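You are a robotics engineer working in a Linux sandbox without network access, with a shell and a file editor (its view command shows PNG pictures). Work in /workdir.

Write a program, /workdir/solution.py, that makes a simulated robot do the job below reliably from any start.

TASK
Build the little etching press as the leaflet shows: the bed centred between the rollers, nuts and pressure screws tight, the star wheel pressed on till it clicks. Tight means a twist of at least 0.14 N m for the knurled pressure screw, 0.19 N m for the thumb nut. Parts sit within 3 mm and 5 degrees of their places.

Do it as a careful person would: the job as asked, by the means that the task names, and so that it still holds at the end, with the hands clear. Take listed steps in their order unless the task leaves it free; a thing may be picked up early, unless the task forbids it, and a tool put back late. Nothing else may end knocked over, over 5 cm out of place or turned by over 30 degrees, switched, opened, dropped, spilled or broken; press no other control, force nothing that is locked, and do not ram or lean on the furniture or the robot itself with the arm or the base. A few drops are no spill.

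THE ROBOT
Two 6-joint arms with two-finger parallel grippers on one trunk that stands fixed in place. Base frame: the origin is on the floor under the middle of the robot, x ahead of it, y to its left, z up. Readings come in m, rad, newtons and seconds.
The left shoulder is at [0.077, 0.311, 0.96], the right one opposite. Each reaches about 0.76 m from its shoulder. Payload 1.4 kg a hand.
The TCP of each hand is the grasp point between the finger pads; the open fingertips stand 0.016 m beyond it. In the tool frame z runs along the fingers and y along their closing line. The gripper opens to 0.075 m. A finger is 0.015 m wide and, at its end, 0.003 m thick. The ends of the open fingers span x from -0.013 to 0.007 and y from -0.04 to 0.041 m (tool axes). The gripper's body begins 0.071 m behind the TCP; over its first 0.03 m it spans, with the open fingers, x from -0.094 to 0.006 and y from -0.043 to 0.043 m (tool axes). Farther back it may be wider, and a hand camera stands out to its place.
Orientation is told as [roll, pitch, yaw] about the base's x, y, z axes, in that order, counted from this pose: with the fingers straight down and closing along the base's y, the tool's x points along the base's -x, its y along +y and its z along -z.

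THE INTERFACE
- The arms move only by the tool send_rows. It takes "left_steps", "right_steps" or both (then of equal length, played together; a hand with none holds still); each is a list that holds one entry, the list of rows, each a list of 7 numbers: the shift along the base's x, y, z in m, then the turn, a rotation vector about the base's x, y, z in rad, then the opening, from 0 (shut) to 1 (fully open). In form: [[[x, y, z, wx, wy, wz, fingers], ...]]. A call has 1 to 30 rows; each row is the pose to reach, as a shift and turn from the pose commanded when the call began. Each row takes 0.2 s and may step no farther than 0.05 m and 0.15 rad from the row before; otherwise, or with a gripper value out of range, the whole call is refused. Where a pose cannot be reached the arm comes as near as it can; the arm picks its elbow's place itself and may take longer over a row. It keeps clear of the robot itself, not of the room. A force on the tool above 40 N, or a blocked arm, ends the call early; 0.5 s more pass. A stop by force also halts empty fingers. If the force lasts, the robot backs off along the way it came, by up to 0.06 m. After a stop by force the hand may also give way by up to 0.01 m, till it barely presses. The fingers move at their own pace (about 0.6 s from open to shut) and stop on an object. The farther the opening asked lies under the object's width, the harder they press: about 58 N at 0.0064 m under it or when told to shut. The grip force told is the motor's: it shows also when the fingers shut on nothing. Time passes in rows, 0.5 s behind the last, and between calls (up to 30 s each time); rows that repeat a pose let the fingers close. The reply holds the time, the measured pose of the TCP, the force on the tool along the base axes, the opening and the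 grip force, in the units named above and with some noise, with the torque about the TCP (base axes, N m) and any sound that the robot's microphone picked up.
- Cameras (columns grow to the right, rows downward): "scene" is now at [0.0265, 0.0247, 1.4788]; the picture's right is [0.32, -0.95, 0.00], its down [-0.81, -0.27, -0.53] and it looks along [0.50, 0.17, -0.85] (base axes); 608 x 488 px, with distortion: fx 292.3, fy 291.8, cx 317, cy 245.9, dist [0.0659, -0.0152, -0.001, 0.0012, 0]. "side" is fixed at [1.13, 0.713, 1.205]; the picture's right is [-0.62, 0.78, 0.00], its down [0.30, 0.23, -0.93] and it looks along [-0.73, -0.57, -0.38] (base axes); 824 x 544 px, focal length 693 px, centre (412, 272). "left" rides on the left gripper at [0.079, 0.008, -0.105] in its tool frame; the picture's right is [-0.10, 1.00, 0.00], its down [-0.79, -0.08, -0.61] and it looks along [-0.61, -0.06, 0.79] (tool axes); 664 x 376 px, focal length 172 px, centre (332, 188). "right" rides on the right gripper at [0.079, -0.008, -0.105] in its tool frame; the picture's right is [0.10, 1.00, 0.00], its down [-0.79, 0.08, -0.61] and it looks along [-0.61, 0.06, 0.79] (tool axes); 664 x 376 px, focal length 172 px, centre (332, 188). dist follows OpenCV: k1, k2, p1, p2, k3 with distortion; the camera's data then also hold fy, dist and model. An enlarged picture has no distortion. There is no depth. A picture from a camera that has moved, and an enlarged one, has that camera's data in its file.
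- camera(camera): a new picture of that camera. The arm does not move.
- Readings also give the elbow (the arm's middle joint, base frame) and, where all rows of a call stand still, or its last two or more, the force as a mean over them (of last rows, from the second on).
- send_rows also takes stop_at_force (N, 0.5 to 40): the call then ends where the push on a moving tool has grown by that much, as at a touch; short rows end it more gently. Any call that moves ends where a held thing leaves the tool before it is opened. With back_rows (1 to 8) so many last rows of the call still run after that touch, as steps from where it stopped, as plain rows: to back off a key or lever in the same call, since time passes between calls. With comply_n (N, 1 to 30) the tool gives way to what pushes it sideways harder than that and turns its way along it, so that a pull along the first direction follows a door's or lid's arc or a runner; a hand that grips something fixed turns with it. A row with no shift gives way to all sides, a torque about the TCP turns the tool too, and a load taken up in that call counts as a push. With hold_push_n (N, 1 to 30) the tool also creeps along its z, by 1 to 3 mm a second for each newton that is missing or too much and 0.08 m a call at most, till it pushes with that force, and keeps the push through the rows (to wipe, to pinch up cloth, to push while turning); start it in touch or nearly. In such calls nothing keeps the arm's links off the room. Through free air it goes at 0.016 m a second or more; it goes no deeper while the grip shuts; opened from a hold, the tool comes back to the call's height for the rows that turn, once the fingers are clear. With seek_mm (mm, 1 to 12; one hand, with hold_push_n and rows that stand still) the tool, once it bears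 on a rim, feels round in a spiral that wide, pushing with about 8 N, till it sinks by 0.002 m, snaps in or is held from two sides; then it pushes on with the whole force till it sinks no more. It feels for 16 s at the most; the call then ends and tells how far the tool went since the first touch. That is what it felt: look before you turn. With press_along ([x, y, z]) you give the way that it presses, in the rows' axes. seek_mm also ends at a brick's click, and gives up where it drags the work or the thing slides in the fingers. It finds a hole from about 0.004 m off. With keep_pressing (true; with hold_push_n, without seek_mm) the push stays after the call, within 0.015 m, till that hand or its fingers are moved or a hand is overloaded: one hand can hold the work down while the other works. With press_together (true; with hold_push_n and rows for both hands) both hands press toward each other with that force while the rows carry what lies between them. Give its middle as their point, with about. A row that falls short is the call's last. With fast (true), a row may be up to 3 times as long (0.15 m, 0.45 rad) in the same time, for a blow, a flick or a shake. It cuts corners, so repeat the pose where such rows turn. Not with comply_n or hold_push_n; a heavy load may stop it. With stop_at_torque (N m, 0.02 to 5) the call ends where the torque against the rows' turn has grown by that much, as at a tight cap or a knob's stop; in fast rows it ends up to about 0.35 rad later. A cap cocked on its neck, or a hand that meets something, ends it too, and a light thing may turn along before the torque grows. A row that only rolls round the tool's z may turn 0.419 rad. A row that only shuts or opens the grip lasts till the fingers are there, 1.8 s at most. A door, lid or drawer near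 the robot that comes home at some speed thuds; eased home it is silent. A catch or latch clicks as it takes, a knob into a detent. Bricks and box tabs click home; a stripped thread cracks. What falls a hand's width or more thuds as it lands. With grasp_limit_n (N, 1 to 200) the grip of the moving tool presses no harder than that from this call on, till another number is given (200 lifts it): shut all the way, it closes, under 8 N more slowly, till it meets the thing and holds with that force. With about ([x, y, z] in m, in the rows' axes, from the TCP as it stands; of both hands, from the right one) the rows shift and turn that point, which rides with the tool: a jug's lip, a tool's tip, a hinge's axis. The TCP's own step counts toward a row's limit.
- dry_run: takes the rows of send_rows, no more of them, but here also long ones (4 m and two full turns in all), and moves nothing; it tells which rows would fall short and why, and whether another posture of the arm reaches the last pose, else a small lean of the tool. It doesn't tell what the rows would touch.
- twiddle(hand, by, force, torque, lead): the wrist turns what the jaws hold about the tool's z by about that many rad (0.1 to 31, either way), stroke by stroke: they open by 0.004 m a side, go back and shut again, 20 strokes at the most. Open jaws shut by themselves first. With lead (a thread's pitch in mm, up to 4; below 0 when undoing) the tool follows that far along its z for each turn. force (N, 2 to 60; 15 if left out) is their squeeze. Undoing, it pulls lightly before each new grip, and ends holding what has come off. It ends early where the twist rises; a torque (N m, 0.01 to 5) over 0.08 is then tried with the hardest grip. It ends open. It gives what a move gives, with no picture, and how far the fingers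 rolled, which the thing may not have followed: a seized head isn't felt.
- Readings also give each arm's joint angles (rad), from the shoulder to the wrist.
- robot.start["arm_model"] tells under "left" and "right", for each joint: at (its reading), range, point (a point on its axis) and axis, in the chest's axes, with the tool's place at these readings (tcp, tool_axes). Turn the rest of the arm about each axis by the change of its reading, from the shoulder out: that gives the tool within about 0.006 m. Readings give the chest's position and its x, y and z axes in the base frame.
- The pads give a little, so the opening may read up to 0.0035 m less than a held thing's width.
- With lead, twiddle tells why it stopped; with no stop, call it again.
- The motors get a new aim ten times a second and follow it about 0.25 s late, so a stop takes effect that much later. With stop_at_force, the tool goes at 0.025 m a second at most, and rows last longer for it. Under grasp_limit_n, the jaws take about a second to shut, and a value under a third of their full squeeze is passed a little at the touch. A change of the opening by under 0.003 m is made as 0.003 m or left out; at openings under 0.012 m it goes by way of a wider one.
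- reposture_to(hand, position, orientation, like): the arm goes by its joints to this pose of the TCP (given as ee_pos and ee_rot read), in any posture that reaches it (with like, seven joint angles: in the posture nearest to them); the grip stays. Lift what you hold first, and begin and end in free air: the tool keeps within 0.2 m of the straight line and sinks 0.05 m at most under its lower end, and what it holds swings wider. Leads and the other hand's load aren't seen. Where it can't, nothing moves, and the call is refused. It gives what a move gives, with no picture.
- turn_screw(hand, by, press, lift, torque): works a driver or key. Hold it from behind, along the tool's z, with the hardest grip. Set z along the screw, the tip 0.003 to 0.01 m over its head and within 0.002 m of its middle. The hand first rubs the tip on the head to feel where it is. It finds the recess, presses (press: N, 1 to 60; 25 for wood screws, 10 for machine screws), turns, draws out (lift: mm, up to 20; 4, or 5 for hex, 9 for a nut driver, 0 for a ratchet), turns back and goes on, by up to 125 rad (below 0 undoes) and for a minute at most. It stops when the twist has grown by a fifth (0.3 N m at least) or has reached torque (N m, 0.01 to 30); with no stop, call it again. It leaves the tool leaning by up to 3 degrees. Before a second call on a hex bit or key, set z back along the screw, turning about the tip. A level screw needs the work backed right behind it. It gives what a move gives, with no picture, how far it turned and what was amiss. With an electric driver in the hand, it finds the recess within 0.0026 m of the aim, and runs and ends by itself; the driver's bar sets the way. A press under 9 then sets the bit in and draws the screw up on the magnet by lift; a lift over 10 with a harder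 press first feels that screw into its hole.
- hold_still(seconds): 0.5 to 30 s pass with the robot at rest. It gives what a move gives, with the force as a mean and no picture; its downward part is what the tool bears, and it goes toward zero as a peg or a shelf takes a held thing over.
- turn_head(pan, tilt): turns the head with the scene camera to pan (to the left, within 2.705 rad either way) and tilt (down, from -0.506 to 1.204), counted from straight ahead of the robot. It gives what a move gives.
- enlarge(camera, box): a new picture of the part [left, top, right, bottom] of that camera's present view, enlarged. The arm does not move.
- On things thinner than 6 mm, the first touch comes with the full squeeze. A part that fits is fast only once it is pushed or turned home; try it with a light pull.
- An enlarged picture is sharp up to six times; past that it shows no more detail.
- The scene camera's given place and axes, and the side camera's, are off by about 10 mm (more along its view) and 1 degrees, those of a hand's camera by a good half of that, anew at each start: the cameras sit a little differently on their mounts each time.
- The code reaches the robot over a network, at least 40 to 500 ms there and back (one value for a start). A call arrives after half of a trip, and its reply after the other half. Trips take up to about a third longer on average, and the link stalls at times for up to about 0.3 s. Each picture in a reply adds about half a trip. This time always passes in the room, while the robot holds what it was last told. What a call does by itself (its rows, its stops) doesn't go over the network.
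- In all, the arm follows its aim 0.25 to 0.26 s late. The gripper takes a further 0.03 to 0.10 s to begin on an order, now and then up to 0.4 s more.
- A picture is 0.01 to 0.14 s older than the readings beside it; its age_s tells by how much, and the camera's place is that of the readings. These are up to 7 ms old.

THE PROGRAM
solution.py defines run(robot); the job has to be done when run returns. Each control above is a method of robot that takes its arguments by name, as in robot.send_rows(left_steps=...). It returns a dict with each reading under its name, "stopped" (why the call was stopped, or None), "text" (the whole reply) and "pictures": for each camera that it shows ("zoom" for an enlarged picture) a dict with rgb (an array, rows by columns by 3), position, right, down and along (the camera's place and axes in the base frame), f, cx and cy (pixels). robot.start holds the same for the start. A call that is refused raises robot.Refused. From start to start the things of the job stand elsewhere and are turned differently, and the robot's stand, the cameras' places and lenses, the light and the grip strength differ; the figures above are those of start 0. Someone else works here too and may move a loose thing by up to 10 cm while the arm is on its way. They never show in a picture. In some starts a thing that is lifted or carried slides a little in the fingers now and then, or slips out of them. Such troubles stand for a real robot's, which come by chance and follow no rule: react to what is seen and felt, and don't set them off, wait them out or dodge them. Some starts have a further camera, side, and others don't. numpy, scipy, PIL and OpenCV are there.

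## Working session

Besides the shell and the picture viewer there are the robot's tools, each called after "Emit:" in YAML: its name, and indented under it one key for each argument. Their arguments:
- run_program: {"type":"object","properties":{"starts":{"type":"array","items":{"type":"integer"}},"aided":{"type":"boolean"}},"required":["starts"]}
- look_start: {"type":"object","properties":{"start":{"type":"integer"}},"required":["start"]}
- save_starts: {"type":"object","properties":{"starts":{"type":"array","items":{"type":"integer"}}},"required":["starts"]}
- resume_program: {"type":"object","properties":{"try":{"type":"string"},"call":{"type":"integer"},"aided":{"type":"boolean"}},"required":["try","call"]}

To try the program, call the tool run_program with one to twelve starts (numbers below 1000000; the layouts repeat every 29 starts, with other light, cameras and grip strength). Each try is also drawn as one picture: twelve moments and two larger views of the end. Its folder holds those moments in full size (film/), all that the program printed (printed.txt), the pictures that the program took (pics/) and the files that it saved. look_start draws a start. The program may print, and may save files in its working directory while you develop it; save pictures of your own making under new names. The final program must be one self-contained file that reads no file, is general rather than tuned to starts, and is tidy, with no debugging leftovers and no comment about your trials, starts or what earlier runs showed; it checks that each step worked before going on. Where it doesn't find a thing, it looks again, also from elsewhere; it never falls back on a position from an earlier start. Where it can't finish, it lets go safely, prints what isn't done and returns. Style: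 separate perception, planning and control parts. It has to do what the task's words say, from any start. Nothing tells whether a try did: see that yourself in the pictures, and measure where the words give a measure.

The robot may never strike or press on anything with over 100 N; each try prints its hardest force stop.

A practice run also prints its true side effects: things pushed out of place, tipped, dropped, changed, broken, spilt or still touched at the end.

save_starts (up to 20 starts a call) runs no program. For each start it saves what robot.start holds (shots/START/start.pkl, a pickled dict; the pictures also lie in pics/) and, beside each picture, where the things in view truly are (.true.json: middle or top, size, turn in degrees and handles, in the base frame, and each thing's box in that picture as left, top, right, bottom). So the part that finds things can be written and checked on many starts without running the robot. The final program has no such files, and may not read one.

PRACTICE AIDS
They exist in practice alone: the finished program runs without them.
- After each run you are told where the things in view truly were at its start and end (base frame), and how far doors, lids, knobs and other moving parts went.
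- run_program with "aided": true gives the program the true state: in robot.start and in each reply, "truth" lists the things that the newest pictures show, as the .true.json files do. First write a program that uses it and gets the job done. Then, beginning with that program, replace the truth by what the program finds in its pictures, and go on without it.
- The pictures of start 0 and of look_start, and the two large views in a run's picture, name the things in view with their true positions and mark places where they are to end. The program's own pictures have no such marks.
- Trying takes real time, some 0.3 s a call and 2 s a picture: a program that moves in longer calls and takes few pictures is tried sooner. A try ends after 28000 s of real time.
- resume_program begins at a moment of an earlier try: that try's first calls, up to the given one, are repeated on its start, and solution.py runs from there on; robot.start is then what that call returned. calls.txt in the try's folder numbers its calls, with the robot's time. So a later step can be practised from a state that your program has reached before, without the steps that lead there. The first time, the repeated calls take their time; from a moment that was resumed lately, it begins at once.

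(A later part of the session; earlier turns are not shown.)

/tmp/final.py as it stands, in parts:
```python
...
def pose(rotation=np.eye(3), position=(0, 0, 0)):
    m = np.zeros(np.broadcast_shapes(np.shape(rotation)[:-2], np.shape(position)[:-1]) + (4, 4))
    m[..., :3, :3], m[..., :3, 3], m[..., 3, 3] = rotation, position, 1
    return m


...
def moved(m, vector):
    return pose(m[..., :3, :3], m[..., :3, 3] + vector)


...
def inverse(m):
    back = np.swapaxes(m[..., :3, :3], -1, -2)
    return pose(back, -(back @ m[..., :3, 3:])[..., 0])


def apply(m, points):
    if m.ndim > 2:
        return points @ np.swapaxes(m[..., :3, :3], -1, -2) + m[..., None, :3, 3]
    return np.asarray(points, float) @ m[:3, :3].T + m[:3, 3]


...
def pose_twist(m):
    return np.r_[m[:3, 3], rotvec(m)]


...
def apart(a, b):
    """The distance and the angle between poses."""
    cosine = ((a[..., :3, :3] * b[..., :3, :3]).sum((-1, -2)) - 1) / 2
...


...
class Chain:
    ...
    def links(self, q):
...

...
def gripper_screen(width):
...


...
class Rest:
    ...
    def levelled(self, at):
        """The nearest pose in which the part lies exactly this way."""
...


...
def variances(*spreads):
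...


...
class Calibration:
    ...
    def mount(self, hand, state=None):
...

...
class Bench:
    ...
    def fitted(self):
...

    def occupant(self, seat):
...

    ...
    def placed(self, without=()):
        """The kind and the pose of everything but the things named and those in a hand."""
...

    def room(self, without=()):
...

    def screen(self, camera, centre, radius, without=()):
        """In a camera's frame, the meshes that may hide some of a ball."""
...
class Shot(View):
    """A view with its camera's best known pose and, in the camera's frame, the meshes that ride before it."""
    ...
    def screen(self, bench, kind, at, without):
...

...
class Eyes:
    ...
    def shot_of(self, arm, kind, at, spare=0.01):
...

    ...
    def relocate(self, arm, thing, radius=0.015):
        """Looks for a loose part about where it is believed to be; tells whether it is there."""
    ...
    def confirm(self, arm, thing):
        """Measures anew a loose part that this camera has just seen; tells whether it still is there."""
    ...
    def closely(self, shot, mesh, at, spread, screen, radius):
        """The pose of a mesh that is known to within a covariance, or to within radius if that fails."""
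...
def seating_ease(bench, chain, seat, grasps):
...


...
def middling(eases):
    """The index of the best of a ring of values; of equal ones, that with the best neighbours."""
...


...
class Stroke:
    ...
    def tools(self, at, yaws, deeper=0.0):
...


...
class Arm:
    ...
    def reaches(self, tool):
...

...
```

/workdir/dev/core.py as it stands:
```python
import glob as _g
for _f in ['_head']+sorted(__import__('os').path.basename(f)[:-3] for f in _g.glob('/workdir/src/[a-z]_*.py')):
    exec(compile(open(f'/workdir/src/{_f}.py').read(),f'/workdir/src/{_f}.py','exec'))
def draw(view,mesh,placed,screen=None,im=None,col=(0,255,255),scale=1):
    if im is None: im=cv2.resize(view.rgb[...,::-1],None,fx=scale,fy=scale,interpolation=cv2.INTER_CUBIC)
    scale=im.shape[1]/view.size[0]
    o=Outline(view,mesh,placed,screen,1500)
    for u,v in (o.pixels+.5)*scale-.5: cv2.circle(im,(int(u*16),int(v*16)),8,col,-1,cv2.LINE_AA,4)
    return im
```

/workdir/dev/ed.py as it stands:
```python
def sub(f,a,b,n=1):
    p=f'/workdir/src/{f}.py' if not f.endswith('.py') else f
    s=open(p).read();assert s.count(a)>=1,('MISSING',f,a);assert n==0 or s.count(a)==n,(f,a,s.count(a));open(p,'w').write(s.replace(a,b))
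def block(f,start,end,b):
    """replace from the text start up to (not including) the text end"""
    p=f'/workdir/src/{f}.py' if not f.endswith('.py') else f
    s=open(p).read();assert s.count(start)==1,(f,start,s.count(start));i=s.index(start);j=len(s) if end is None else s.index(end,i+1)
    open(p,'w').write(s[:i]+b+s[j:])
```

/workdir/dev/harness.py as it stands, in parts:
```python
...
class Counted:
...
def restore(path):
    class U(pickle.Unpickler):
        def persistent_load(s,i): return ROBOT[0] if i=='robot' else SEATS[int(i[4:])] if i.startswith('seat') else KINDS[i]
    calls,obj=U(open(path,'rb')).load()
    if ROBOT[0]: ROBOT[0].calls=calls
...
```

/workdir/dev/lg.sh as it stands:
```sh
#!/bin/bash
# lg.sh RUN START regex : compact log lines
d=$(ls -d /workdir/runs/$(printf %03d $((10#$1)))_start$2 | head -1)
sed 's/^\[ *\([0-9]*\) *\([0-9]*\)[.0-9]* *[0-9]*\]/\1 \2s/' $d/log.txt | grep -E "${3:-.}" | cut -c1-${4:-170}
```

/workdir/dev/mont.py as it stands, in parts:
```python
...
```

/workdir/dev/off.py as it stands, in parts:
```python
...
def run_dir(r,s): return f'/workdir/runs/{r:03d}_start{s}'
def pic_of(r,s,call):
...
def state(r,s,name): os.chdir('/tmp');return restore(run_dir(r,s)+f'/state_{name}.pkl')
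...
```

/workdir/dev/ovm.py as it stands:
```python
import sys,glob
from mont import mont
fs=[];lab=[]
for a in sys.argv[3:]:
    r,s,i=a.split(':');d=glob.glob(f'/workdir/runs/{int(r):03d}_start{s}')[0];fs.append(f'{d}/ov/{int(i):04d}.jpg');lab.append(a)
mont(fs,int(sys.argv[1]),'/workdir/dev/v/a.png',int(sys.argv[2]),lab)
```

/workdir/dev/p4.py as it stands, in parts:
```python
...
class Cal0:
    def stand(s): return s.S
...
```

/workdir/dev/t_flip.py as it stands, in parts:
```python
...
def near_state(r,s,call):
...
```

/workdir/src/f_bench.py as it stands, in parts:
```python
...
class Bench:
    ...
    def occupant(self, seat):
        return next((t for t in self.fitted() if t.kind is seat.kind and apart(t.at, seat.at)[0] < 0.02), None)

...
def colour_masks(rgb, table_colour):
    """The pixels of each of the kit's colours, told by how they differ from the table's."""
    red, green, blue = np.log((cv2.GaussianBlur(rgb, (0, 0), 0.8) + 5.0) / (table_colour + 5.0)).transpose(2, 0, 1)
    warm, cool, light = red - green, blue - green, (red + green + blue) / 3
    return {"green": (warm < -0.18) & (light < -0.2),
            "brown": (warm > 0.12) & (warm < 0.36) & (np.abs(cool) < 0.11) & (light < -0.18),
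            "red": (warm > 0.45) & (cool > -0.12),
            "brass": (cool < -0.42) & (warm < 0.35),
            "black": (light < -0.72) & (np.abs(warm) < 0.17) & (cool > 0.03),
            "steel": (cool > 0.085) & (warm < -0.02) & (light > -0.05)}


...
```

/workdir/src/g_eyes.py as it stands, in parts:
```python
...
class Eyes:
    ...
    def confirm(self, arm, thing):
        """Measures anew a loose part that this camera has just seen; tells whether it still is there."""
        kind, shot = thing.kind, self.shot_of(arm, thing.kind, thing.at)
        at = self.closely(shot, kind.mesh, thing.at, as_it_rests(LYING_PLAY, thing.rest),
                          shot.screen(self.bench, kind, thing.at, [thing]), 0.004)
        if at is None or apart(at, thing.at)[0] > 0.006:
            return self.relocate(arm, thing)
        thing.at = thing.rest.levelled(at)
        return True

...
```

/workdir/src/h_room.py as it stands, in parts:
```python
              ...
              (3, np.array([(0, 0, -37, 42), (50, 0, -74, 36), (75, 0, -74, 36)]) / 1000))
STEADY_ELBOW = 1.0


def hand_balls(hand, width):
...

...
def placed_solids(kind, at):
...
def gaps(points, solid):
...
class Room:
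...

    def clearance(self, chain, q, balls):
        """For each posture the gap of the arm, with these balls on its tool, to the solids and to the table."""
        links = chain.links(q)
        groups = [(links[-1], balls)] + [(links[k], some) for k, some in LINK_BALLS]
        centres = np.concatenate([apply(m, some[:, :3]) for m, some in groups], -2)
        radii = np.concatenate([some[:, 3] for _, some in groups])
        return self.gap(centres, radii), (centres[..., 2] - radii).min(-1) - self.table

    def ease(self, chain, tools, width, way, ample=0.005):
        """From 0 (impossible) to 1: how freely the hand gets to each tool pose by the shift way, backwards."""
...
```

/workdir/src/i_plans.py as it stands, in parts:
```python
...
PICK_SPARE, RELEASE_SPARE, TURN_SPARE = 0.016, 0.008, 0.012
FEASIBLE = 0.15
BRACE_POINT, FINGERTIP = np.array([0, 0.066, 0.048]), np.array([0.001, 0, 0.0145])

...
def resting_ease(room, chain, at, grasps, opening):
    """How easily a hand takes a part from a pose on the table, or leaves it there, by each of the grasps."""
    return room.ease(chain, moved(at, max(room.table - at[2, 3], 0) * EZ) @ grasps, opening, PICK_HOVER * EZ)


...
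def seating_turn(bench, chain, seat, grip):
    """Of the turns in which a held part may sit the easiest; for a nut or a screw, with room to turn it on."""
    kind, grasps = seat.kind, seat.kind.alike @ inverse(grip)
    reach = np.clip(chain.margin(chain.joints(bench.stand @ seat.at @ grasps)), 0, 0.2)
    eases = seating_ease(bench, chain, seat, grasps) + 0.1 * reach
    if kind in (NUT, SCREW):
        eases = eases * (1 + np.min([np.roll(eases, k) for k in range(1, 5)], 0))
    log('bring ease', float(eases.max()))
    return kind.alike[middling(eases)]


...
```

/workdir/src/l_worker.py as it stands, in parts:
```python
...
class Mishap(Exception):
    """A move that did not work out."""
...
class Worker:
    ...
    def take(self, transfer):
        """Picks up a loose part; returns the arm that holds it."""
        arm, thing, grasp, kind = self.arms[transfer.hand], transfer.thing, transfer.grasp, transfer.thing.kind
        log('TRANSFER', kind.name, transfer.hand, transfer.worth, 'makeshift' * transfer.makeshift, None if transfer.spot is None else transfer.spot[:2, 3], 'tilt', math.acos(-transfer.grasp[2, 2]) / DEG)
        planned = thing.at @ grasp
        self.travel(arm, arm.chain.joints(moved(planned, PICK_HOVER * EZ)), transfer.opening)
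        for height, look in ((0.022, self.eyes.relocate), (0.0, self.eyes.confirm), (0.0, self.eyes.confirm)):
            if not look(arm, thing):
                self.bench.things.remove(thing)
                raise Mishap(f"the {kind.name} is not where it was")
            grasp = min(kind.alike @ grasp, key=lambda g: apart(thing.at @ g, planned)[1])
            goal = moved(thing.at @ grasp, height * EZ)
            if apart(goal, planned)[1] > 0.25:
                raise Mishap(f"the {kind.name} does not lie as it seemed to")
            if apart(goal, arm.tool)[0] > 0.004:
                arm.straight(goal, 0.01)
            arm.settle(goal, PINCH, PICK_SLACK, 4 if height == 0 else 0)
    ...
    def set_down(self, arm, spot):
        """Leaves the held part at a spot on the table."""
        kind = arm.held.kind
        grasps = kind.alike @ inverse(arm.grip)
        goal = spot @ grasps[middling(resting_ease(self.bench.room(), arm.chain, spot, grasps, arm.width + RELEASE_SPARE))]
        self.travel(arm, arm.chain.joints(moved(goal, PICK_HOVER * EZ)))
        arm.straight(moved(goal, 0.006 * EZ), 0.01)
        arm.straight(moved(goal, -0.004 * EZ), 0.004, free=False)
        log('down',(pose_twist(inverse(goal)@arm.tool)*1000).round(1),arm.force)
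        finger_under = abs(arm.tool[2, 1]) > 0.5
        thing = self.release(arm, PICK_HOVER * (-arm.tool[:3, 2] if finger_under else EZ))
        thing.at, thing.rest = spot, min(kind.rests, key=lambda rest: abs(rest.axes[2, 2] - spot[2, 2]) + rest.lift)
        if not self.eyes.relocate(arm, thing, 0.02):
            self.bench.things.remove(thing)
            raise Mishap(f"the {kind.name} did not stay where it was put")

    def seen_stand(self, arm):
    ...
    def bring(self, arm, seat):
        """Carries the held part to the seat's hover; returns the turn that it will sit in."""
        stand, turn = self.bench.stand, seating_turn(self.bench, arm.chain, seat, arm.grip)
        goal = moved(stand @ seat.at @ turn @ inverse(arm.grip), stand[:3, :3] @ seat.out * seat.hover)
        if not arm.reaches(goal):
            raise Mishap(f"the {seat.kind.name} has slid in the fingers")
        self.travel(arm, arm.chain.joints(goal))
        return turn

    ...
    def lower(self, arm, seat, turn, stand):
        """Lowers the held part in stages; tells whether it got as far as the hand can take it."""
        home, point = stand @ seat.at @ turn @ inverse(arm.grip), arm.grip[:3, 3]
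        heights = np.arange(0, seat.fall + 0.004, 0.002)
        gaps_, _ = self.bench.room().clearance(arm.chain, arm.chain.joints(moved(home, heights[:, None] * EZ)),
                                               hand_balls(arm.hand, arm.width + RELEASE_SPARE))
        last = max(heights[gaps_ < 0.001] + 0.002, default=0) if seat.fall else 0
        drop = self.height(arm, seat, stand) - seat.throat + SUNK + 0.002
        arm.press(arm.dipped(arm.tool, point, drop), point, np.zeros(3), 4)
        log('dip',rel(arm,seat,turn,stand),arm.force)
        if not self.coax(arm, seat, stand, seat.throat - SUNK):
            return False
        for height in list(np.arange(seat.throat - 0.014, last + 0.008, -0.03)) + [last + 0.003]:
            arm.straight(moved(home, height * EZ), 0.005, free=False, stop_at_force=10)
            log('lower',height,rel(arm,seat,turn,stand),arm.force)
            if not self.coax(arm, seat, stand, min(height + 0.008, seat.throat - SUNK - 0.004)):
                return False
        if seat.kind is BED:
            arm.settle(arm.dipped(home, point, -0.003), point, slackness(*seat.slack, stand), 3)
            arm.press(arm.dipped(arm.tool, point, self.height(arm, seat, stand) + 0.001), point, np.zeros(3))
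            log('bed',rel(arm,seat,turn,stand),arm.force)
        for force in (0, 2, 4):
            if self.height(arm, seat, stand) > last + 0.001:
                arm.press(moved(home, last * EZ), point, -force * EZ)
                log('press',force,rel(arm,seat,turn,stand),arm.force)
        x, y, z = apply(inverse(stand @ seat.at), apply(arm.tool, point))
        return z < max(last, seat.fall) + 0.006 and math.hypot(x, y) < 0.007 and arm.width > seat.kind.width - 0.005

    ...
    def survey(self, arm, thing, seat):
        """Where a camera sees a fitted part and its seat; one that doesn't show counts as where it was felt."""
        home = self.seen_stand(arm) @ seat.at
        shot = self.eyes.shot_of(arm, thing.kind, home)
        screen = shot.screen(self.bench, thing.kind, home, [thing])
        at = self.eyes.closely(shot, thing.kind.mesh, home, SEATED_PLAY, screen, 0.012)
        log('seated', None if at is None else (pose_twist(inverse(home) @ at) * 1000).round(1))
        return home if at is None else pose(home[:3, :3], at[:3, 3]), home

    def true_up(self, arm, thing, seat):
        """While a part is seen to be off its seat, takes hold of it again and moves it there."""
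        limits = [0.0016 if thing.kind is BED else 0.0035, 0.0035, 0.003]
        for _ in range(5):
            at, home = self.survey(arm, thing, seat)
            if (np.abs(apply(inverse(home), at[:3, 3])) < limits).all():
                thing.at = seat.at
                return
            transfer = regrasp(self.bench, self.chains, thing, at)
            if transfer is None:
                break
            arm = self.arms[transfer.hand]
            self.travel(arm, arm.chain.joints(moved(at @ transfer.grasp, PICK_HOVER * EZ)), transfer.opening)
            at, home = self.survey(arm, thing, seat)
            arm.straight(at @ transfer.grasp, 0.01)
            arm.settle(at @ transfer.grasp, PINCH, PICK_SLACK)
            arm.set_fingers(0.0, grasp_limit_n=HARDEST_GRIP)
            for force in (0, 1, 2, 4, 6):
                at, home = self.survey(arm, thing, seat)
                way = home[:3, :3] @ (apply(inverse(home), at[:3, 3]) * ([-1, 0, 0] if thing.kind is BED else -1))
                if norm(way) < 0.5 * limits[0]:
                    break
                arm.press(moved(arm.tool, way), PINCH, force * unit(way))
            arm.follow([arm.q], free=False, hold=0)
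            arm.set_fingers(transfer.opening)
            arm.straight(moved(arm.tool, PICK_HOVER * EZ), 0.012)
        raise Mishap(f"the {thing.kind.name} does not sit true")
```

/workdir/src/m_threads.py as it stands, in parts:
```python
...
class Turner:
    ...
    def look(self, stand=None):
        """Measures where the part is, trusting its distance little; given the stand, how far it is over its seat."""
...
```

View /workdir/dev/v/a.png

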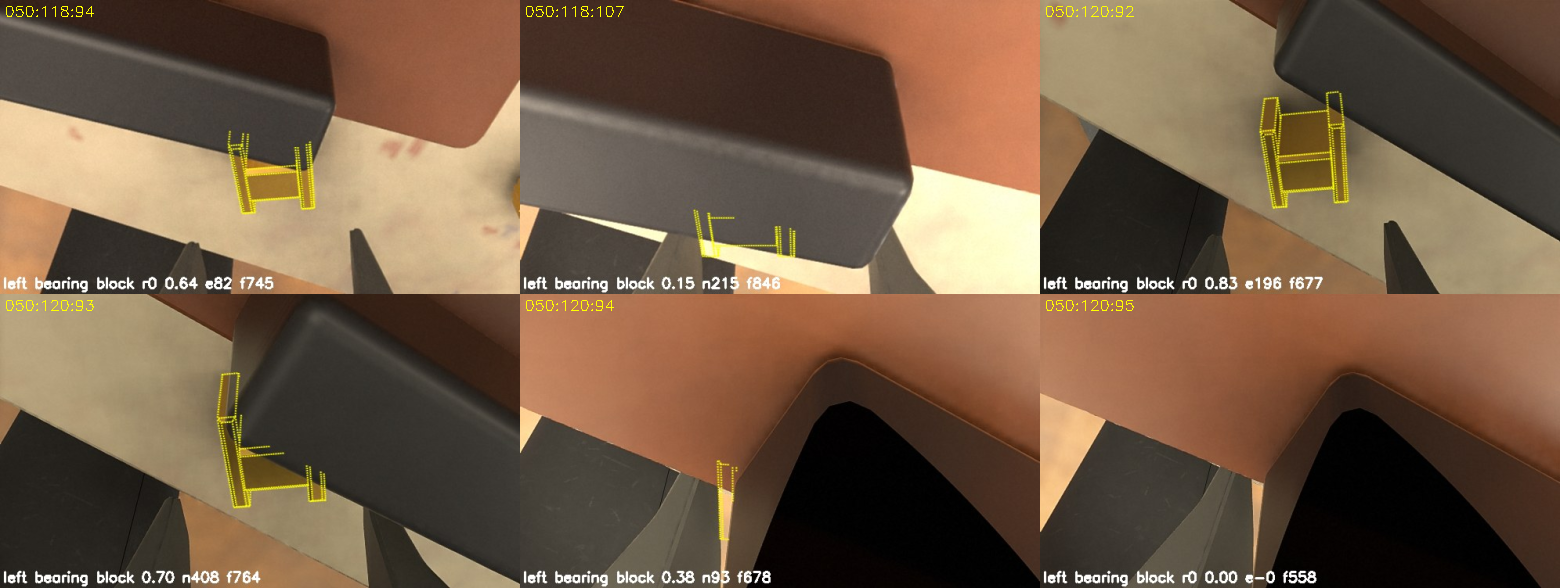

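```bash
cd /workdir; dev/lg.sh 050 119 "" 150 | awk '/TRANSFER pressure screw/{f=1} f' | grep -E "MISHAP|TRANSFER|DONE|in seat|height|colour|stroke|TRUTH|None$" | head -40; echo; dev/lg.sh 050 121 "MISHAP|TRANSFER|DONE|seated|MOVED|in seat|HEMM|slid |bed 0" 130 | head -70
```

```text
851 1653s TRANSFER pressure screw right 0.734  None tilt 65.000
889 1715s TRUTH released [([0.577, 0.147, 0.921], -62.0, 0)] F [-3.6, -3.4, -0.4] M [0.01, -0.06, 0.01] w 0.0371 0.000
889 1715s stroke left 43.798 -76.202 55.000
894 1728s colour pressure screw 0.336 [26.0, 21.0, 17.0] [186.24, 168.96, 141.12]
894 1728s height [0.5, 0.2, 7.0] 7.009
897 1734s colour pressure screw 0.648 [20.0, 17.0, 14.0] [186.24, 168.96, 141.12]
900 1744s colour pressure screw 0.624 [18.0, 15.0, 12.0] [186.24, 168.96, 141.12]
903 1754s colour pressure screw 0.576 [18.0, 15.0, 12.0] [186.24, 168.96, 141.12]
906 1763s colour pressure screw 0.600 [20.0, 16.0, 14.0] [186.24, 168.96, 141.12]
910 1773s colour pressure screw 0.624 [16.0, 13.0, 11.0] [186.24, 168.96, 141.12]
913 1782s colour pressure screw 0.704 [20.0, 17.0, 15.0] [186.24, 168.96, 141.12]
916 1790s colour pressure screw 0.544 [18.0, 16.0, 13.0] [186.24, 168.96, 141.12]
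919 1798s colour pressure screw 0.568 [18.0, 14.0, 12.0] [186.24, 168.96, 141.12]
922 1807s colour pressure screw 0.528 [17.0, 15.0, 12.0] [186.24, 168.96, 141.12]
925 1815s colour pressure screw 0.368 [15.0, 12.0, 9.0] [186.24, 168.96, 141.12]
929 1825s colour pressure screw 0.536 [18.0, 15.0, 13.0] [186.24, 168.96, 141.12]
933 1835s colour pressure screw 0.536 [18.0, 15.0, 13.0] [186.24, 168.96, 141.12]
936 1843s colour pressure screw 0.672 [17.0, 15.0, 13.0] [186.24, 168.96, 141.12]
940 1853s colour pressure screw 0.624 [15.0, 13.0, 11.0] [186.24, 168.96, 141.12]
943 1861s colour pressure screw 0.688 [17.0, 15.0, 13.0] [186.24, 168.96, 141.12]
946 1869s colour pressure screw 0.616 [18.0, 15.0, 13.0] [186.24, 168.96, 141.12]
949 1878s colour pressure screw 0.584 [18.0, 14.0, 12.0] [186.24, 168.96, 141.12]
955 1890s colour pressure screw 0.648 [16.0, 14.0, 12.0] [186.24, 168.96, 141.12]
962 1903s colour pressure screw 0.520 [19.0, 17.0, 14.0] [186.24, 168.96, 141.12]
969 1913s colour pressure screw 0.232 [19.0, 15.0, 12.0] [186.24, 168.96, 141.12]
969 1913s MISHAP the pressure screw is not on its thread 
980 1923s in seat pressure screw scene 0.793 145 [-0.2, -0.1, -4.1, -18.3, 20.2, -1.0]
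980 1923s colour pressure screw 0.904 [75.0, 69.0, 62.0] [190.08, 170.88, 137.28]
980 1923s stroke left 43.797 -76.203 55.000
984 1937s colour pressure screw 0.232 [21.0, 18.0, 13.0] [186.24, 168.96, 141.12]
984 1937s MISHAP the pressure screw is not on its thread 
996 1946s in seat pressure screw scene 0.817 145 [-0.2, -0.2, -4.2, -20.0, 21.4, 0.6]
996 1946s colour pressure screw 0.880 [75.0, 68.0, 62.0] [190.08, 170.88, 137.28]
996 1946s stroke left 43.793 -76.207 55.000
1000 1962s colour pressure screw 0.280 [21.0, 17.0, 13.0] [186.24, 168.96, 141.12]
1000 1962s MISHAP the pressure screw is not on its thread 
1011 1971s in seat pressure screw scene 0.809 145 [-0.1, -0.1, -4.3, -19.7, 21.5, 0.5]
1011 1971s colour pressure screw 0.888 [75.0, 69.0, 62.0] [190.08, 170.88, 137.28]
1011 1971s stroke left 43.788 -76.212 55.000
1015 1985s colour pressure screw 0.256 [22.0, 18.0, 15.0] [186.24, 168.96, 141.12]

1 0s MOVED press stand [544.0, 152.0, 825.0, -88.0]
68 71s HEMMED bridge [0.68, 0.19]
79 109s MOVED press stand [544.0, 138.0, 825.0, -88.0]
80 111s MOVED press stand [544.0, 128.0, 825.0, -88.0]
89 118s slid -0.020 [0.1, -23.6, 0.0, 0.0, 0.0, 7.0]
89 118s TRANSFER bridge left 0.400 makeshift [0.36, 0.18] tilt 50.000
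108 156s TRANSFER long drive roller left 0.815  None tilt 21.306
139 204s seated [0.5, 1.2, 0.4, 1.8, -1.4, 1.1]
139 204s DONE long drive roller [0.0, 0.0]
139 204s TRANSFER bed left 1.044  None tilt 10.000
143 211s close 84 left bed 0.79 n996 f293 [-0.1, -0.2, -0.2, 3.2, 3.5, 0.5]
146 215s close 85 left bed 0.77 n1063 f289 [0.3, 1.4, 0.9, 2.6, 2.4, 0.2]
150 220s close 86 left bed 0.77 n1045 f289 [-0.2, 1.2, -0.2, 1.8, 6.9, 9.2]
153 225s MISHAP the left arm was stopped on its way: stopped in row 8 (left hand): the held thing left the tool; the commanded pos
163 235s TRANSFER bed left 1.070  None tilt 10.000
167 248s close 91 left bed 0.79 n970 f292 [0.1, -0.1, -0.2, 3.2, 2.7, 0.4]
169 250s close 92 left bed 0.77 n1069 f290 [-0.1, 0.4, 0.2, 2.4, 3.5, 0.8]
172 254s close 93 left bed 0.75 n1037 f290 [-0.1, 0.7, 0.7, 3.3, 5.1, -1.2]
175 258s close 95 left bed 0.77 n1000 f279 [-0.1, -0.0, -0.7, 0.6, 6.2, -1.2]
180 265s close 97 left bed 0.78 n966 f273 [-0.1, -0.1, -0.8, -0.8, 6.8, -0.7]
191 285s MOVED press bed [545.0, 129.0, 841.0, -88.0]
196 290s close 100 left bed 0.76 n653 f365 [0.4, 0.3, 0.8, 1.4, -0.7, 2.0]
196 290s seated [0.4, 0.3, 0.8, 1.4, -0.7, 2.0]
196 290s DONE bed [0.0, 0.0]
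196 290s TRANSFER short pressure roller left 1.085  None tilt 26.031
231 350s seated [-0.3, -0.4, 0.5, 2.1, 0.3, -1.4]
231 350s DONE short pressure roller [0.0, 0.0]
231 350s TRANSFER bearing block left 0.680  None tilt 15.000
267 402s seated [0.2, -0.3, -0.0, 0.7, 0.4, 4.0]
267 402s DONE bearing block [0.0, 59.0]
267 402s TRANSFER bearing block right 0.392  None tilt 50.000
343 522s MOVED press bed [551.0, 129.0, 841.0, -88.0]
344 523s MOVED press bed [564.0, 130.0, 841.0, -88.0]
345 525s MOVED press bed [576.0, 130.0, 841.0, -88.0]
346 527s MOVED press bed [582.0, 130.0, 841.0, -88.0]
362 551s seated [-0.1, -0.4, 0.4, -2.2, -6.9, -16.3]
362 551s DONE bearing block [0.0, -59.0]
362 551s TRANSFER bridge left 1.077  None tilt 30.000
391 598s seated [-0.1, -0.3, 0.3, -5.9, -1.6, -0.1]
391 598s DONE bridge [0.0, 59.0]
391 598s TRANSFER bridge left 1.012  None tilt 45.000
423 647s seated [-0.3, 0.2, 0.5, -4.5, -4.5, 3.0]
423 647s DONE bridge [0.0, -59.0]
423 647s TRANSFER thumb nut left 1.043  None tilt 40.000
538 865s DONE thumb nut [44.0, 59.0]
538 865s TRANSFER thumb nut right 0.724  None tilt 50.000
672 1122s DONE thumb nut [44.0, -59.0]
672 1122s TRANSFER thumb nut right 0.980  None tilt 50.000
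782 1350s DONE thumb nut [-44.0, -59.0]
782 1350s TRANSFER thumb nut right 0.569  None tilt 50.000
887 1568s DONE thumb nut [-44.0, 59.0]
890 1574s close 322 scene bed 0.54 n669 f1433 [16.7, -0.5, 5.5, -16.0, -72.4, -11.2]
890 1574s seated [16.7, -0.5, 5.5, -16.0, -72.4, -11.2]
893 1581s close 324 left bed 0.46 n494 f274 None
893 1581s seated None
898 1589s close 326 left bed 0.47 n382 f288 None
898 1589s seated None
903 1595s close 328 left bed 0.48 n493 f295 None
903 1595s seated None
903 1595s TRANSFER pressure screw right 0.725  None tilt 65.000
1014 1829s DONE pressure screw [0.0, 59.0]
1014 1829s TRANSFER pressure screw right 0.849  None tilt 65.000
1139 2082s DONE pressure screw [0.0, -59.0]
1139 2082s TRANSFER star wheel right 1.012  None tilt 45.000
1186 2164s DONE star wheel [0.0, -70.0]
1190 2174s close 426 scene bed 0.50 n673 f1433 [16.6, -0.3, 5.6, -22.1, -70.5, -15.6]
1190 2174s seated [16.6, -0.3, 5.6, -22.1, -70.5, -15.6]
1193 2183s close 428 left bed 0.50 n387 f275 None
1193 2183s seated None
1198 2190s close 430 left bed 0.48 n333 f288 None
```

```bash
cd /workdir; dev/lg.sh 050 121 "^(2[6-9][0-9]|3[0-5][0-9]) " 130 | awk '/TRANSFER bearing block right/{f=1} f' | grep -v "close\|track\|lying" | head -64; cd dev; python ovm.py 3 520 $(grep -E "^\[ *(28[0-9]|34[0-9])" ../runs/050_start121/log.txt | grep -E "close|track" | sed 's/.*\] [a-z]* \([0-9]*\) .*/050:121:\1/' | sed -n '1,2p;5p;7p;8p;9p')
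```

```text
267 402s TRANSFER bearing block right 0.392  None tilt 50.000
271 415s take 0.022 [0.4, -0.7, -0.8, 0.4, -2.5, 1.7] [-2.2, 0.4, 0.4]
278 424s take 0.000 [-26.4, -5.4, -11.9, 25.2, -53.0, -24.6] [-1.5, -1.5, 0.5]
284 432s take 0.000 [2.4, 0.6, -0.1, -9.0, -16.0, 11.7] [-3.3, -1.1, 0.4]
285 434s width 0.022 [2.1, 1.3, -1.3]
286 436s lifted [-3.9, 0.7, -3.8, 2.8, -5.0, -2.5] [1.2, -0.5, -1.6] [-0.01, -0.03, 0.03] [0.35, -79.19, 143.18, -70.58, 0.82, 0.8
287 436s bring ease 0.020
290 440s line [-9.8, 3.3, 0.7, -17.3, 27.4, -6.7]
296 450s   -> [0.8, 1.0, 5.5, 23.6, -16.7, -6.2]
297 450s line [1.3, 1.4, 5.5, 30.4, -4.4, 10.4]
302 458s   -> [0.8, 0.4, -0.6, 27.5, -6.8, -6.0]
303 458s line [3.8, -0.6, 0.7, 26.1, -30.1, -1.1]
308 466s   -> [2.0, 0.8, 0.5, 20.8, -16.9, 23.4]
309 468s dip [0.7, 0.3, 18.3, 6.0, 2.0, 23.5] [-1.5, -2.1, -0.6]
310 469s lower 0.011 [0.3, 1.3, 10.8, 1.5, -2.4, 3.7] [-2.2, -2.1, -1.1]
311 471s lower 0.003 [1.3, -0.3, 9.9, 0.1, -5.4, -0.8] [-1.4, -0.8, 2.9]
312 473s press 0 [1.6, -0.3, 9.7, -3.8, -14.6, -6.3] [-4.2, -1.0, 7.1]
313 475s press 2 [1.6, -0.3, 8.7, -3.5, -12.5, -4.3] [-5.8, -1.4, 8.2]
314 476s press 4 [1.0, 0.2, 7.7, -2.9, -10.5, -3.7] [-4.4, -1.6, 9.2]
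315 479s drawn back bearing block 8.503
316 479s line [1.9, 0.4, 3.5, -6.7, -15.2, -8.1]
320 485s   -> [1.0, 0.7, -1.6, -7.9, -8.1, -10.9]
321 485s line [0.8, 0.6, -0.6, -7.7, -6.9, -12.1]
321 485s   -> [0.8, 0.6, -0.6, -7.7, -6.9, -12.1]
322 487s dip [0.4, -0.1, 24.0, -16.5, 2.4, -12.9] [-1.8, -2.8, -0.3]
323 488s coax 0 21.160 [0.6, 0.0, -0.6]
324 490s coax -0.600 19.941 [4.5, 0.6, -0.5]
325 493s lower 0.011 [1.7, -0.3, 12.3, 5.1, -6.1, -4.6] [2.8, 3.7, 0.0]
326 496s lower 0.003 [0.5, 1.7, 9.4, -0.8, -15.1, -1.2] [-4.1, -1.5, 4.6]
327 498s press 0 [1.6, 0.7, 9.2, 0.3, -17.1, -2.5] [-4.1, -0.2, 7.4]
328 499s press 2 [1.2, 0.5, 8.2, 0.5, -13.1, -2.7] [-5.3, -1.9, 7.6]
329 501s press 4 [0.4, 1.3, 7.2, 0.5, -12.1, -1.8] [-4.5, -1.8, 9.3]
330 503s drawn back bearing block 9.347
331 503s line [1.0, 1.0, 4.4, -3.9, 1.8, -7.8]
336 511s   -> [-0.1, 0.9, -0.5, 7.2, -10.6, 2.7]
337 511s line [1.2, 1.3, 0.9, 6.5, -37.2, -0.4]
338 513s   -> [0.3, 0.7, -0.5, 10.0, -32.3, -4.1]
339 514s dip [0.2, 0.7, 24.1, 0.0, -26.9, -6.4] [-2.1, -1.7, 0.2]
340 516s coax 0 12.232 [1.9, 0.8, 0.2]
341 518s lower 0.011 [1.1, -0.8, 10.2, 0.6, -1.4, 0.1] [-2.5, -2.0, -1.2]
342 520s lower 0.003 [-0.8, 2.4, 9.6, 0.8, -3.5, 0.9] [-1.4, -0.9, 1.0]
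343 522s MOVED press bed [551.0, 129.0, 841.0, -88.0]
343 522s press 0 [1.3, 0.5, 8.5, 2.0, -8.5, -0.4] [-3.8, -0.9, 4.2]
344 523s MOVED press bed [564.0, 130.0, 841.0, -88.0]
344 523s press 2 [0.5, 1.6, 7.8, 1.8, -10.6, -0.3] [-3.3, -0.9, 9.4]
345 525s MOVED press bed [576.0, 130.0, 841.0, -88.0]
345 525s press 4 [0.5, 1.2, 6.6, 1.9, -9.6, -0.3] [-5.5, -1.5, 9.3]
346 527s MOVED press bed [582.0, 130.0, 841.0, -88.0]
346 527s drawn back bearing block 6.468
347 527s line [1.5, -0.0, 1.9, -3.0, -3.6, 2.0]
349 531s   -> [1.2, 0.6, 1.6, 11.6, -5.6, -15.1]
350 532s dip [0.1, -0.4, 23.4, -1.5, 10.3, -17.5] [-0.3, -0.1, 0.1]
351 534s coax 0 21.870 [2.2, 1.0, 0.6]
352 536s coax -0.600 18.343 [4.9, 2.2, 0.4]
353 539s lower 0.011 [1.7, -0.3, 14.0, 9.4, -6.4, -11.1] [1.9, 2.3, -2.0]
354 542s lower 0.003 [-0.5, 2.5, 8.3, 8.0, -6.1, -0.3] [-2.1, 0.5, 4.6]
355 543s press 0 [1.2, 0.3, 7.9, 6.0, -8.1, -4.6] [-4.5, 0.1, 5.1]
356 545s press 2 [0.4, 1.2, 7.3, 4.9, -8.0, -1.1] [-3.2, -0.5, 6.8]
357 546s press 4 [0.4, 0.9, 5.9, 5.0, -6.0, -1.2] [-5.4, -1.5, 9.0]
```

View /workdir/dev/v/a.png

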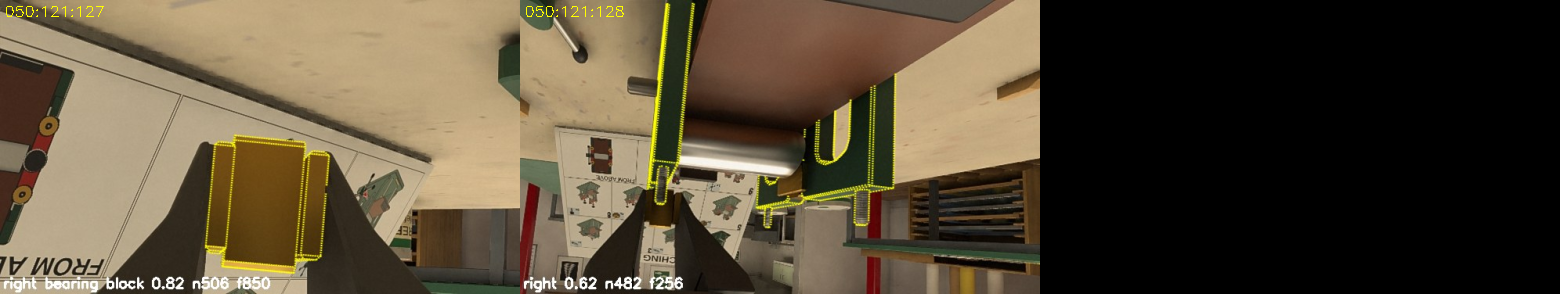

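```bash
cd /workdir/dev; cat > t_gap.py <<'E'
from t_flip import *
import sys
r,s=int(sys.argv[1]),int(sys.argv[2])
mv={int(l.split()[0]):l for l in open(run_dir(r,s)+'/moves.txt')}
for call in map(int,sys.argv[3:]):
    b=near_state(r,s,call);w=mv[call].split();hand='left' if w[1]=='l' else 'right';q=np.array(w[5:11],float)/1000
    ch=b.worker.arms[hand].chain;balls=hand_balls(hand,.022);links=ch.links(q)
    groups=[(links[-1],balls)]+[(links[k],some) for k,some in LINK_BALLS]
    C=np.concatenate([apply(m,x[:,:3]) for m,x in groups]);B=np.concatenate([x for _,x in groups])
    res=[]
    for kind,at in b.bench.placed():
        for j,sol in enumerate(placed_solids(kind,at)):
            g=gaps(C,sol)-B[:,3];k=g.argmin();res.append((round(g[k]*1000,1),kind.name,j,(B[k]*1000).round().tolist(),(apply(inverse(b.bench.stand),C[k])*1000).round().tolist()))
    print(call,*sorted(res)[:3],sep='\n   ')
E
python t_gap.py 50 121 310 312 357
```

```text
Traceback (most recent call last):
  File "/workdir/dev/t_gap.py", line 6, in <module>
    b=near_state(r,s,call);w=mv[call].split();hand='left' if w[1]=='l' else 'right';q=np.array(w[5:11],float)/1000
  File "/workdir/dev/t_flip.py", line 10, in near_state
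    return state(r,s,best)
  File "/workdir/dev/off.py", line 14, in state
    def state(r,s,name): os.chdir('/tmp');return restore(run_dir(r,s)+f'/state_{name}.pkl')
                                                 ~~~~~~~^^^^^^^^^^^^^^^^^^^^^^^^^^^^^^^^^^^
  File "/workdir/dev/harness.py", line 64, in restore
    calls,obj=U(open(path,'rb')).load()
              ~~~~~~~~~~~~~~~~~~~~~~~^^
AttributeError: Can't get attribute 'Refused' on <module '__main__' from '/workdir/dev/t_gap.py'>
```

```bash
cd /workdir/dev; python - <<'E'
from ed import *
sub('/workdir/dev/harness.py','''    class U(pickle.Unpickler):
''','''    class U(pickle.Unpickler):
        def find_class(s,m,n): return getattr(ROBOT[0],'Refused',Mishap) if n=='Refused' else super().find_class(m,n)
''')
E
python t_gap.py 50 121 310 312 357
```

```text
310
   (np.float64(0.0), 'short pressure roller', 0, [5.0, 13.0, 14.0, 2.0], [-3.0, -46.0, 133.0])
   (np.float64(3.6), 'stand', 1, [-3.0, -13.0, 14.0, 2.0], [2.0, -71.0, 140.0])
   (np.float64(7.7), 'stand', 7, [-1.0, -22.0, -39.0, 8.0], [-40.0, -79.0, 173.0])
312
   (np.float64(1.0), 'short pressure roller', 0, [5.0, 13.0, 14.0, 2.0], [-2.0, -48.0, 131.0])
   (np.float64(2.8), 'stand', 1, [5.0, 13.0, 14.0, 2.0], [-2.0, -48.0, 131.0])
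   (np.float64(8.7), 'stand', 7, [-1.0, -22.0, -39.0, 8.0], [-39.0, -80.0, 171.0])
357
   (np.float64(0.7), 'short pressure roller', 0, [5.0, 13.0, 10.0, 2.0], [-5.0, -47.0, 132.0])
   (np.float64(2.6), 'stand', 1, [-3.0, 13.0, 14.0, 2.0], [3.0, -48.0, 136.0])
   (np.float64(8.1), 'short pressure roller', 1, [5.0, 13.0, 14.0, 2.0], [-2.0, -48.0, 129.0])
```

```bash
cd /workdir; dev/lg.sh 050 121 "^(26[89]|27[0-9]|28[0-9]) " 140; grep -E "^2(69|7[0-9]|8[0-6]) " runs/050_start121/moves.txt | cut -c1-135; cd dev; python ovm.py 3 520 050:121:124 050:121:125 050:121:126
```

```text
270 413s lying 123 right bearing block r0 0.86 e166 f530 [682.6, -38.1, 743.7] 53.5
271 415s take 0.022 [0.4, -0.7, -0.8, 0.4, -2.5, 1.7] [-2.2, 0.4, 0.4]
272 415s close 124 right bearing block 0.87 n534 f735 [-0.0, -6.0, 1.7, -10.9, -16.7, -4.6]
273 415s lying 125 right bearing block r0 0.84 e171 f598 [687.2, -41.9, 745.0] 53.3
278 424s take 0.000 [-26.4, -5.4, -11.9, 25.2, -53.0, -24.6] [-1.5, -1.5, 0.5]
279 424s close 126 right bearing block 0.81 n547 f648 [1.9, 1.3, -0.8, -9.4, -8.2, -2.6]
284 432s take 0.000 [2.4, 0.6, -0.1, -9.0, -16.0, 11.7] [-3.3, -1.1, 0.4]
285 434s width 0.022 [2.1, 1.3, -1.3]
286 436s lifted [-3.9, 0.7, -3.8, 2.8, -5.0, -2.5] [1.2, -0.5, -1.6] [-0.01, -0.03, 0.03] [0.35, -79.19, 143.18, -70.58, 0.82, 0.84]
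287 436s close 127 right bearing block 0.82 n506 f850 [2.9, 0.7, 8.3, 21.3, -17.6, 10.5]
287 436s bring ease 0.020
289 440s track 128 right 0.62 n482 f256 innov [2.7, -1.2, 1.0, 1.3, -4.0, 3.0] resid [1.3, -0.6, 0.7, 0.4, -2.6, -0.1]
269 r 23 1 q   326  1350   508   455  1127  -419 | step  1259  1402 -1157  -762  -474  -436 | err     3     0     0    -8    -4     2 |
271 r 4 1 q   320  1445   377   498  1127  -422 | step    -5   116  -176    68     2    -4 | err    -2   -22    44   -25    -2     1 | 
274 r 5 1 q   312  1489   377   444  1127  -424 | step    -5   115  -153    41     0    -3 | err    -3   -71   153   -95    -0     2 | 
275 r 2 1 q   312  1510   297   468  1119  -423 | step     0     0     0    -3    -9     3 | err     0    21   -80    27     0    -2 | 
276 r 2 1 q   314  1497   397   447  1120  -417 | step     0     0    35     0     0     5 | err     2   -13    66   -21     2     2 | 
277 r 2 1 q   315  1491   406   440  1125  -417 | step     0     0   -39     7     7    -3 | err     1    -6    48   -14    -2     2 | 
278 r 2 1 q   314  1474   323   459  1128  -420 | step     0     0   -35     7     5    -2 | err    -1   -17   -47    12    -2    -1 | 
280 r 6 1 q   317  1499   366   466  1130  -422 | step     4    89  -103    78     4    -0 | err    -2   -64   146   -71    -2    -1 | 
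281 r 2 1 q   315  1513   280   471  1120  -418 | step     0     0     0   -32    -6     8 | err    -2    13   -87    38    -3    -4 | 
282 r 2 1 q   315  1501   394   438  1120  -414 | step     0     0    52    -9     0     5 | err    -0   -12    63   -25     0     0 | 
283 r 2 1 q   313  1513   269   458  1118  -405 | step     0     0   -33     0     0     9 | err    -2    12   -92    20    -3    -1 | 
284 r 2 1 q   313  1510   344   456  1113  -408 | step     0     0    65     0    -7    -2 | err     0    -3    10    -2     2     0 | 
285 r 3 0 q   313  1500   376   444  1113  -408 | step     0     0     0     0     0     0 | err     0   -10    33   -11     0    -0 | 
286 r 6 1 q   313  1413   377   524  1114  -407 | step    -1    -8  -142   151    -1    -1 | err     0   -79   143   -71     1     1 | 
```

View /workdir/dev/v/a.png

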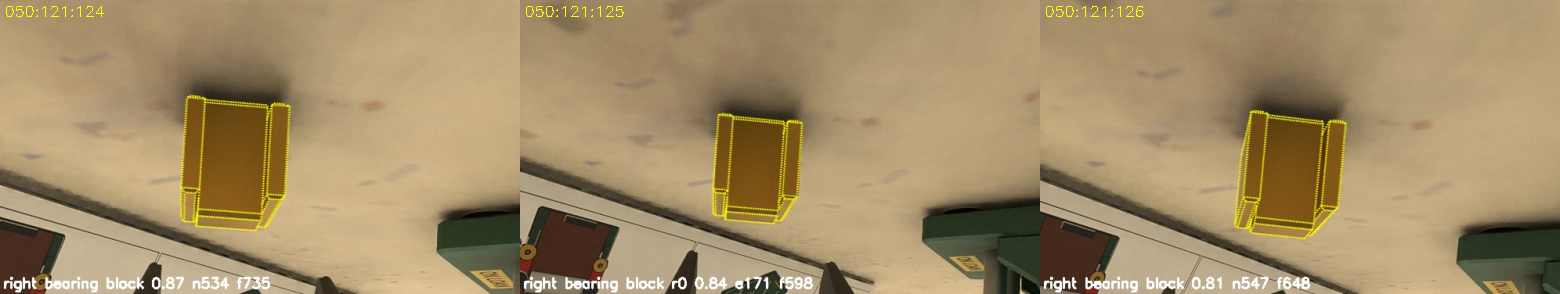

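```bash
cd /workdir; for d in runs/04[3-68]_start* runs/050*; do grep -E "TRANSFER|bring ease" $d/log.txt | sed 's/^\[ *\([0-9]*\)[^]]*\]/\1/' | awk -v d=$(basename $d) '/TRANSFER/{t=$0} /bring ease/{if ($4<0.3) print d, t, $4}'; done | cut -c1-110; cat runs/04[3-68]_start*/log.txt runs/050*/log.txt | grep -c "bring ease"; sed -n '/^JOINT_LOW/,+3p;/def margin/,+8p' src/a_geometry.py
```

```text
044_start6 173 TRANSFER bearing block right 0.731  None tilt 10.000 0.299
048_start45 68 TRANSFER long drive roller left 0.470  None tilt 29.754 0.053
048_start55 68 TRANSFER long drive roller left 0.470  None tilt 21.306 0.265
050_start121 267 TRANSFER bearing block right 0.392  None tilt 50.000 0.020
050_start123 68 TRANSFER long drive roller left 0.304  None tilt 29.754 0.206
371
JOINT_LOW = np.array([-2.58, -1.536, 0.36, -1.536, 0.035, -2.059])
JOINT_HIGH = np.array([3.02, 2.059, 3.054, 1.536, 3.107, 2.059])
UPPER_ARM, FOREARM, WRIST_DROP = 0.264, (0.245, 0.06), 0.074
TOOL_OFFSET, TOOL_LENGTH = 0.044, 0.1663
    def margin(self, q):
        return np.minimum(joint_margin(q), joint_margin(q + self.offsets))

    def bearing(self, point):
        return math.atan2(point[1] - self.shoulder[1], point[0] - self.shoulder[0])

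    def jacobian(self, q, point):
        """How a point, given in the tool's frame, shifts and how the tool turns with each joint."""
        s, links = side_of(self.hand), self.links(q)
```

```bash
cd /workdir; grep -c "seated None" runs/04[3-68]_start*/log.txt runs/050*/log.txt | grep -v ":0"; cd dev; python - <<'E'
from ed import *
sub('f_bench','''            "black": (light < -0.72) & (np.abs(warm) < 0.17) & (cool > 0.03),''','''            "black": (light < -0.72) & (np.abs(warm) < 0.17) & (cool > np.where(light < -1.6, -0.12, 0.03)),''')
sub('f_bench','''        return next((t for t in self.fitted() if t.kind is seat.kind and apart(t.at, seat.at)[0] < 0.02), None)''',
'''        near = max(0.02, seat.kind.radius)
        return next((t for t in self.fitted() if t.kind is seat.kind and apart(t.at, seat.at)[0] < near), None)''')
sub('h_room','''STEADY_ELBOW = 1.0
''','''SIGHT_LINE = np.linspace((0.079, 0, -0.105), PINCH, 15)[:10]
STEADY_ELBOW = 1.0
''')
sub('h_room','''    def clearance(self, chain, q, balls):''','''    def blinds(self, tools):
        """For each tool pose, whether something tall stands between the hand's camera and its fingertips."""
        return self.gap(np.maximum(apply(tools, SIGHT_LINE), [-np.inf, -np.inf, self.table + 0.07]), 0.006) < 0

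    def clearance(self, chain, q, balls):''')
sub('i_plans','''    return room.ease(chain, moved(at, max(room.table - at[2, 3], 0) * EZ) @ grasps, opening, PICK_HOVER * EZ)
''','''    tools = moved(at, max(room.table - at[2, 3], 0) * EZ) @ grasps
    eases = room.ease(chain, tools, opening, PICK_HOVER * EZ)
    good = eases > BLIND_EASE
    if good.any():
        eases[good] = np.where(room.blinds(tools[good]), BLIND_EASE + 0.1 * eases[good], eases[good])
    return eases
''')
sub('i_plans','FEASIBLE = 0.15\n','FEASIBLE, BLIND_EASE = 0.15, 0.25\n')
sub('i_plans','''"""Of the turns in which a held part may sit the easiest; for a nut or a screw, with room to turn it on."""''',
'''"""Of the turns in which a held part may sit the easiest, or None; for a thread, with room to turn it on."""''')
sub('i_plans','''    eases = seating_ease(bench, chain, seat, grasps) + 0.1 * reach
''','''    eases = seating_ease(bench, chain, seat, grasps)
    eases += 0.1 * reach * (eases > 0)
''')
sub('i_plans','''    return kind.alike[middling(eases)]
''','''    return kind.alike[middling(eases)] if eases.any() else None
''')
sub('l_worker','''        goal = moved(stand @ seat.at @ turn @ inverse(arm.grip), stand[:3, :3] @ seat.out * seat.hover)
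        if not arm.reaches(goal):
            raise Mishap(f"the {seat.kind.name} has slid in the fingers")
''','''        if turn is None:
            raise Mishap(f"the {seat.kind.name} has slid in the fingers")
        goal = moved(stand @ seat.at @ turn @ inverse(arm.grip), stand[:3, :3] @ seat.out * seat.hover)
''')
sub('l_worker','heights = np.arange(0, seat.fall + 0.004, 0.002)','heights = np.arange(0, seat.fall + 0.011, 0.002)')
sub('l_worker','''default=0) if seat.fall else 0
''','''default=0)
''')
sub('l_worker','''        for height, look in ((0.022, self.eyes.relocate), (0.0, self.eyes.confirm), (0.0, self.eyes.confirm)):
            if not look(arm, thing):
''','''        for height in (0.022, 0.0, 0.0):
            blind = self.bench.room([thing]).blinds(arm.tool)
            confirmed = (blind or height == 0) and self.eyes.confirm(arm, thing)
            if not (confirmed or blind or self.eyes.relocate(arm, thing)):
''')
sub('g_eyes','''        """Measures anew a loose part that this camera has just seen; tells whether it still is there."""''','''        """Measures anew a loose part whose place is well known; tells whether it was seen just there."""''')
sub('g_eyes','''            return self.relocate(arm, thing)
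        thing.at = thing.rest.levelled(at)''','''            return False
        thing.at = thing.rest.levelled(at)''')
sub('l_worker','''        if not self.eyes.relocate(arm, thing, 0.02):
''','''        if self.bench.room([thing]).blinds(arm.tool) or not self.eyes.relocate(arm, thing, 0.02):
''')
sub('l_worker','''raise Mishap(f"the {kind.name} did not stay where it was put")''','''raise Mishap(f"the {kind.name} is not seen where it was put")''')
block('l_worker','''        home = self.seen_stand(arm) @ seat.at
        shot = self.eyes.shot_of(arm, thing.kind, home)''','''    def true_up''','''        kind, stand = thing.kind, self.seen_stand(arm)
        home, slip = stand @ seat.at, 0.02 if kind is BED else 0.0
        shot = self.eyes.shot(arm, apply(home, kind.bounds * [1 + 20 * slip, 1.1, 1.1] + 0.006 * np.sign(kind.bounds)))
        at = self.eyes.closely(shot, kind.mesh, stand @ thing.at, SEATED_PLAY + variances([slip, 0, 0], [0] * 3),
                               shot.screen(self.bench, kind, home, [thing]), 0.012)
        log('seated', None if at is None else (pose_twist(inverse(home) @ at) * 1000).round(1))
        if at is not None:
            thing.at = pose(seat.at[:3, :3], apply(inverse(stand), at[:3, 3]))
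        return stand @ thing.at, home

''')
sub('l_worker','''        home, slip = stand @ seat.at, 0.02 if kind is BED else 0.0
        shot = self.eyes.shot(arm, apply(home, kind.bounds * [1 + 20 * slip, 1.1, 1.1] + 0.006 * np.sign(kind.bounds)))
''','''        home, slip = stand @ seat.at, 0.02 * (kind is BED)
        shot = self.eyes.shot_of(arm, kind, stand @ thing.at, 0.01 + slip / 2)
''')
sub('l_worker','one that doesn\'t show counts as where it was felt.','one that doesn\'t show counts as where it last was.')
E
cat > t_bed.py <<'E'
from t_flip import *
b=state(50,121,'11');w=b.worker;e=w.eyes;t=b.bench.occupant(BED_SEAT);ims=[]
for call,name in((890,'scene'),(893,'left'),(898,'left'),(1190,'scene')):
    near=[] if name=='scene' else [gripper_screen(.026).at(inverse(e.calibration.mount(name)))]
    shot=Shot(pic_of(50,121,call),name,e.calibration,near);home=b.bench.stand@BED_SEAT.at;t0=time.time()
    at=e.closely(shot,BED.mesh,home,SEATED_PLAY+variances([.02,0,0],[0]*3),shot.screen(b.bench,BED,home,[t]),.012)
    print(call,None if at is None else (pose_twist(inverse(home)@at)*1000).round(1),time.time()-t0)
E
python t_bed.py; cat p4.py | head -30
```

```text
runs/050_start121/log.txt:6
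890 [39.6  1.3 -0.7 -2.   1.8  7.3] 0.434678316116333
893 [37.4 -0.3  0.2 -1.1  5.5  3.3] 0.4128110408782959
898 [37.2  0.5  1.3  1.7 -5.6  5.6] 0.446148157119751
1190 [39.4  1.6 -0.9 -3.6  1.5  6.4] 0.3948185443878174
from layouts import *;import time,sys
class Cal0:
    def stand(s): return s.S
def bench_of(s):
    c=Cal0();b=Bench(c)
    for k,m in layout(s):
        if k is STAND: c.S=m
        else: b.things.append(Thing(k,m))
    b.note_ground();return b
CH={h:Chain(h) for h in HANDS}
if __name__=='__main__':
  for s in map(int,sys.argv[1:]):
    b=bench_of(s);line=[]
    for g in LEAFLET:
        seats=list(g);k=g[0].kind
        while seats and b.loose(k):
            t=direct_transfer(b,CH,seats)
            if not t:
                t0=time.time();t=staging_transfer(b,CH,seats)
                if t:
                    line.append(f'{k.name[-6:]} {t.hand[0]}{"*"*t.makeshift} {t.worth:.2f} ({t.spot[0,3]:.2f},{t.spot[1,3]:.2f}) {time.time()-t0:.0f}s');t.thing.at=t.spot;t=direct_transfer(b,CH,seats)
            if t: th,seat=t.thing,t.seat
            else: th,seat=b.loose(k)[0],seats[0];line.append('FAIL '+k.name)
            th.at,th.fitted=seat.at,True;seats.remove(seat)
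    print(s,' | '.join(line),flush=True)
```

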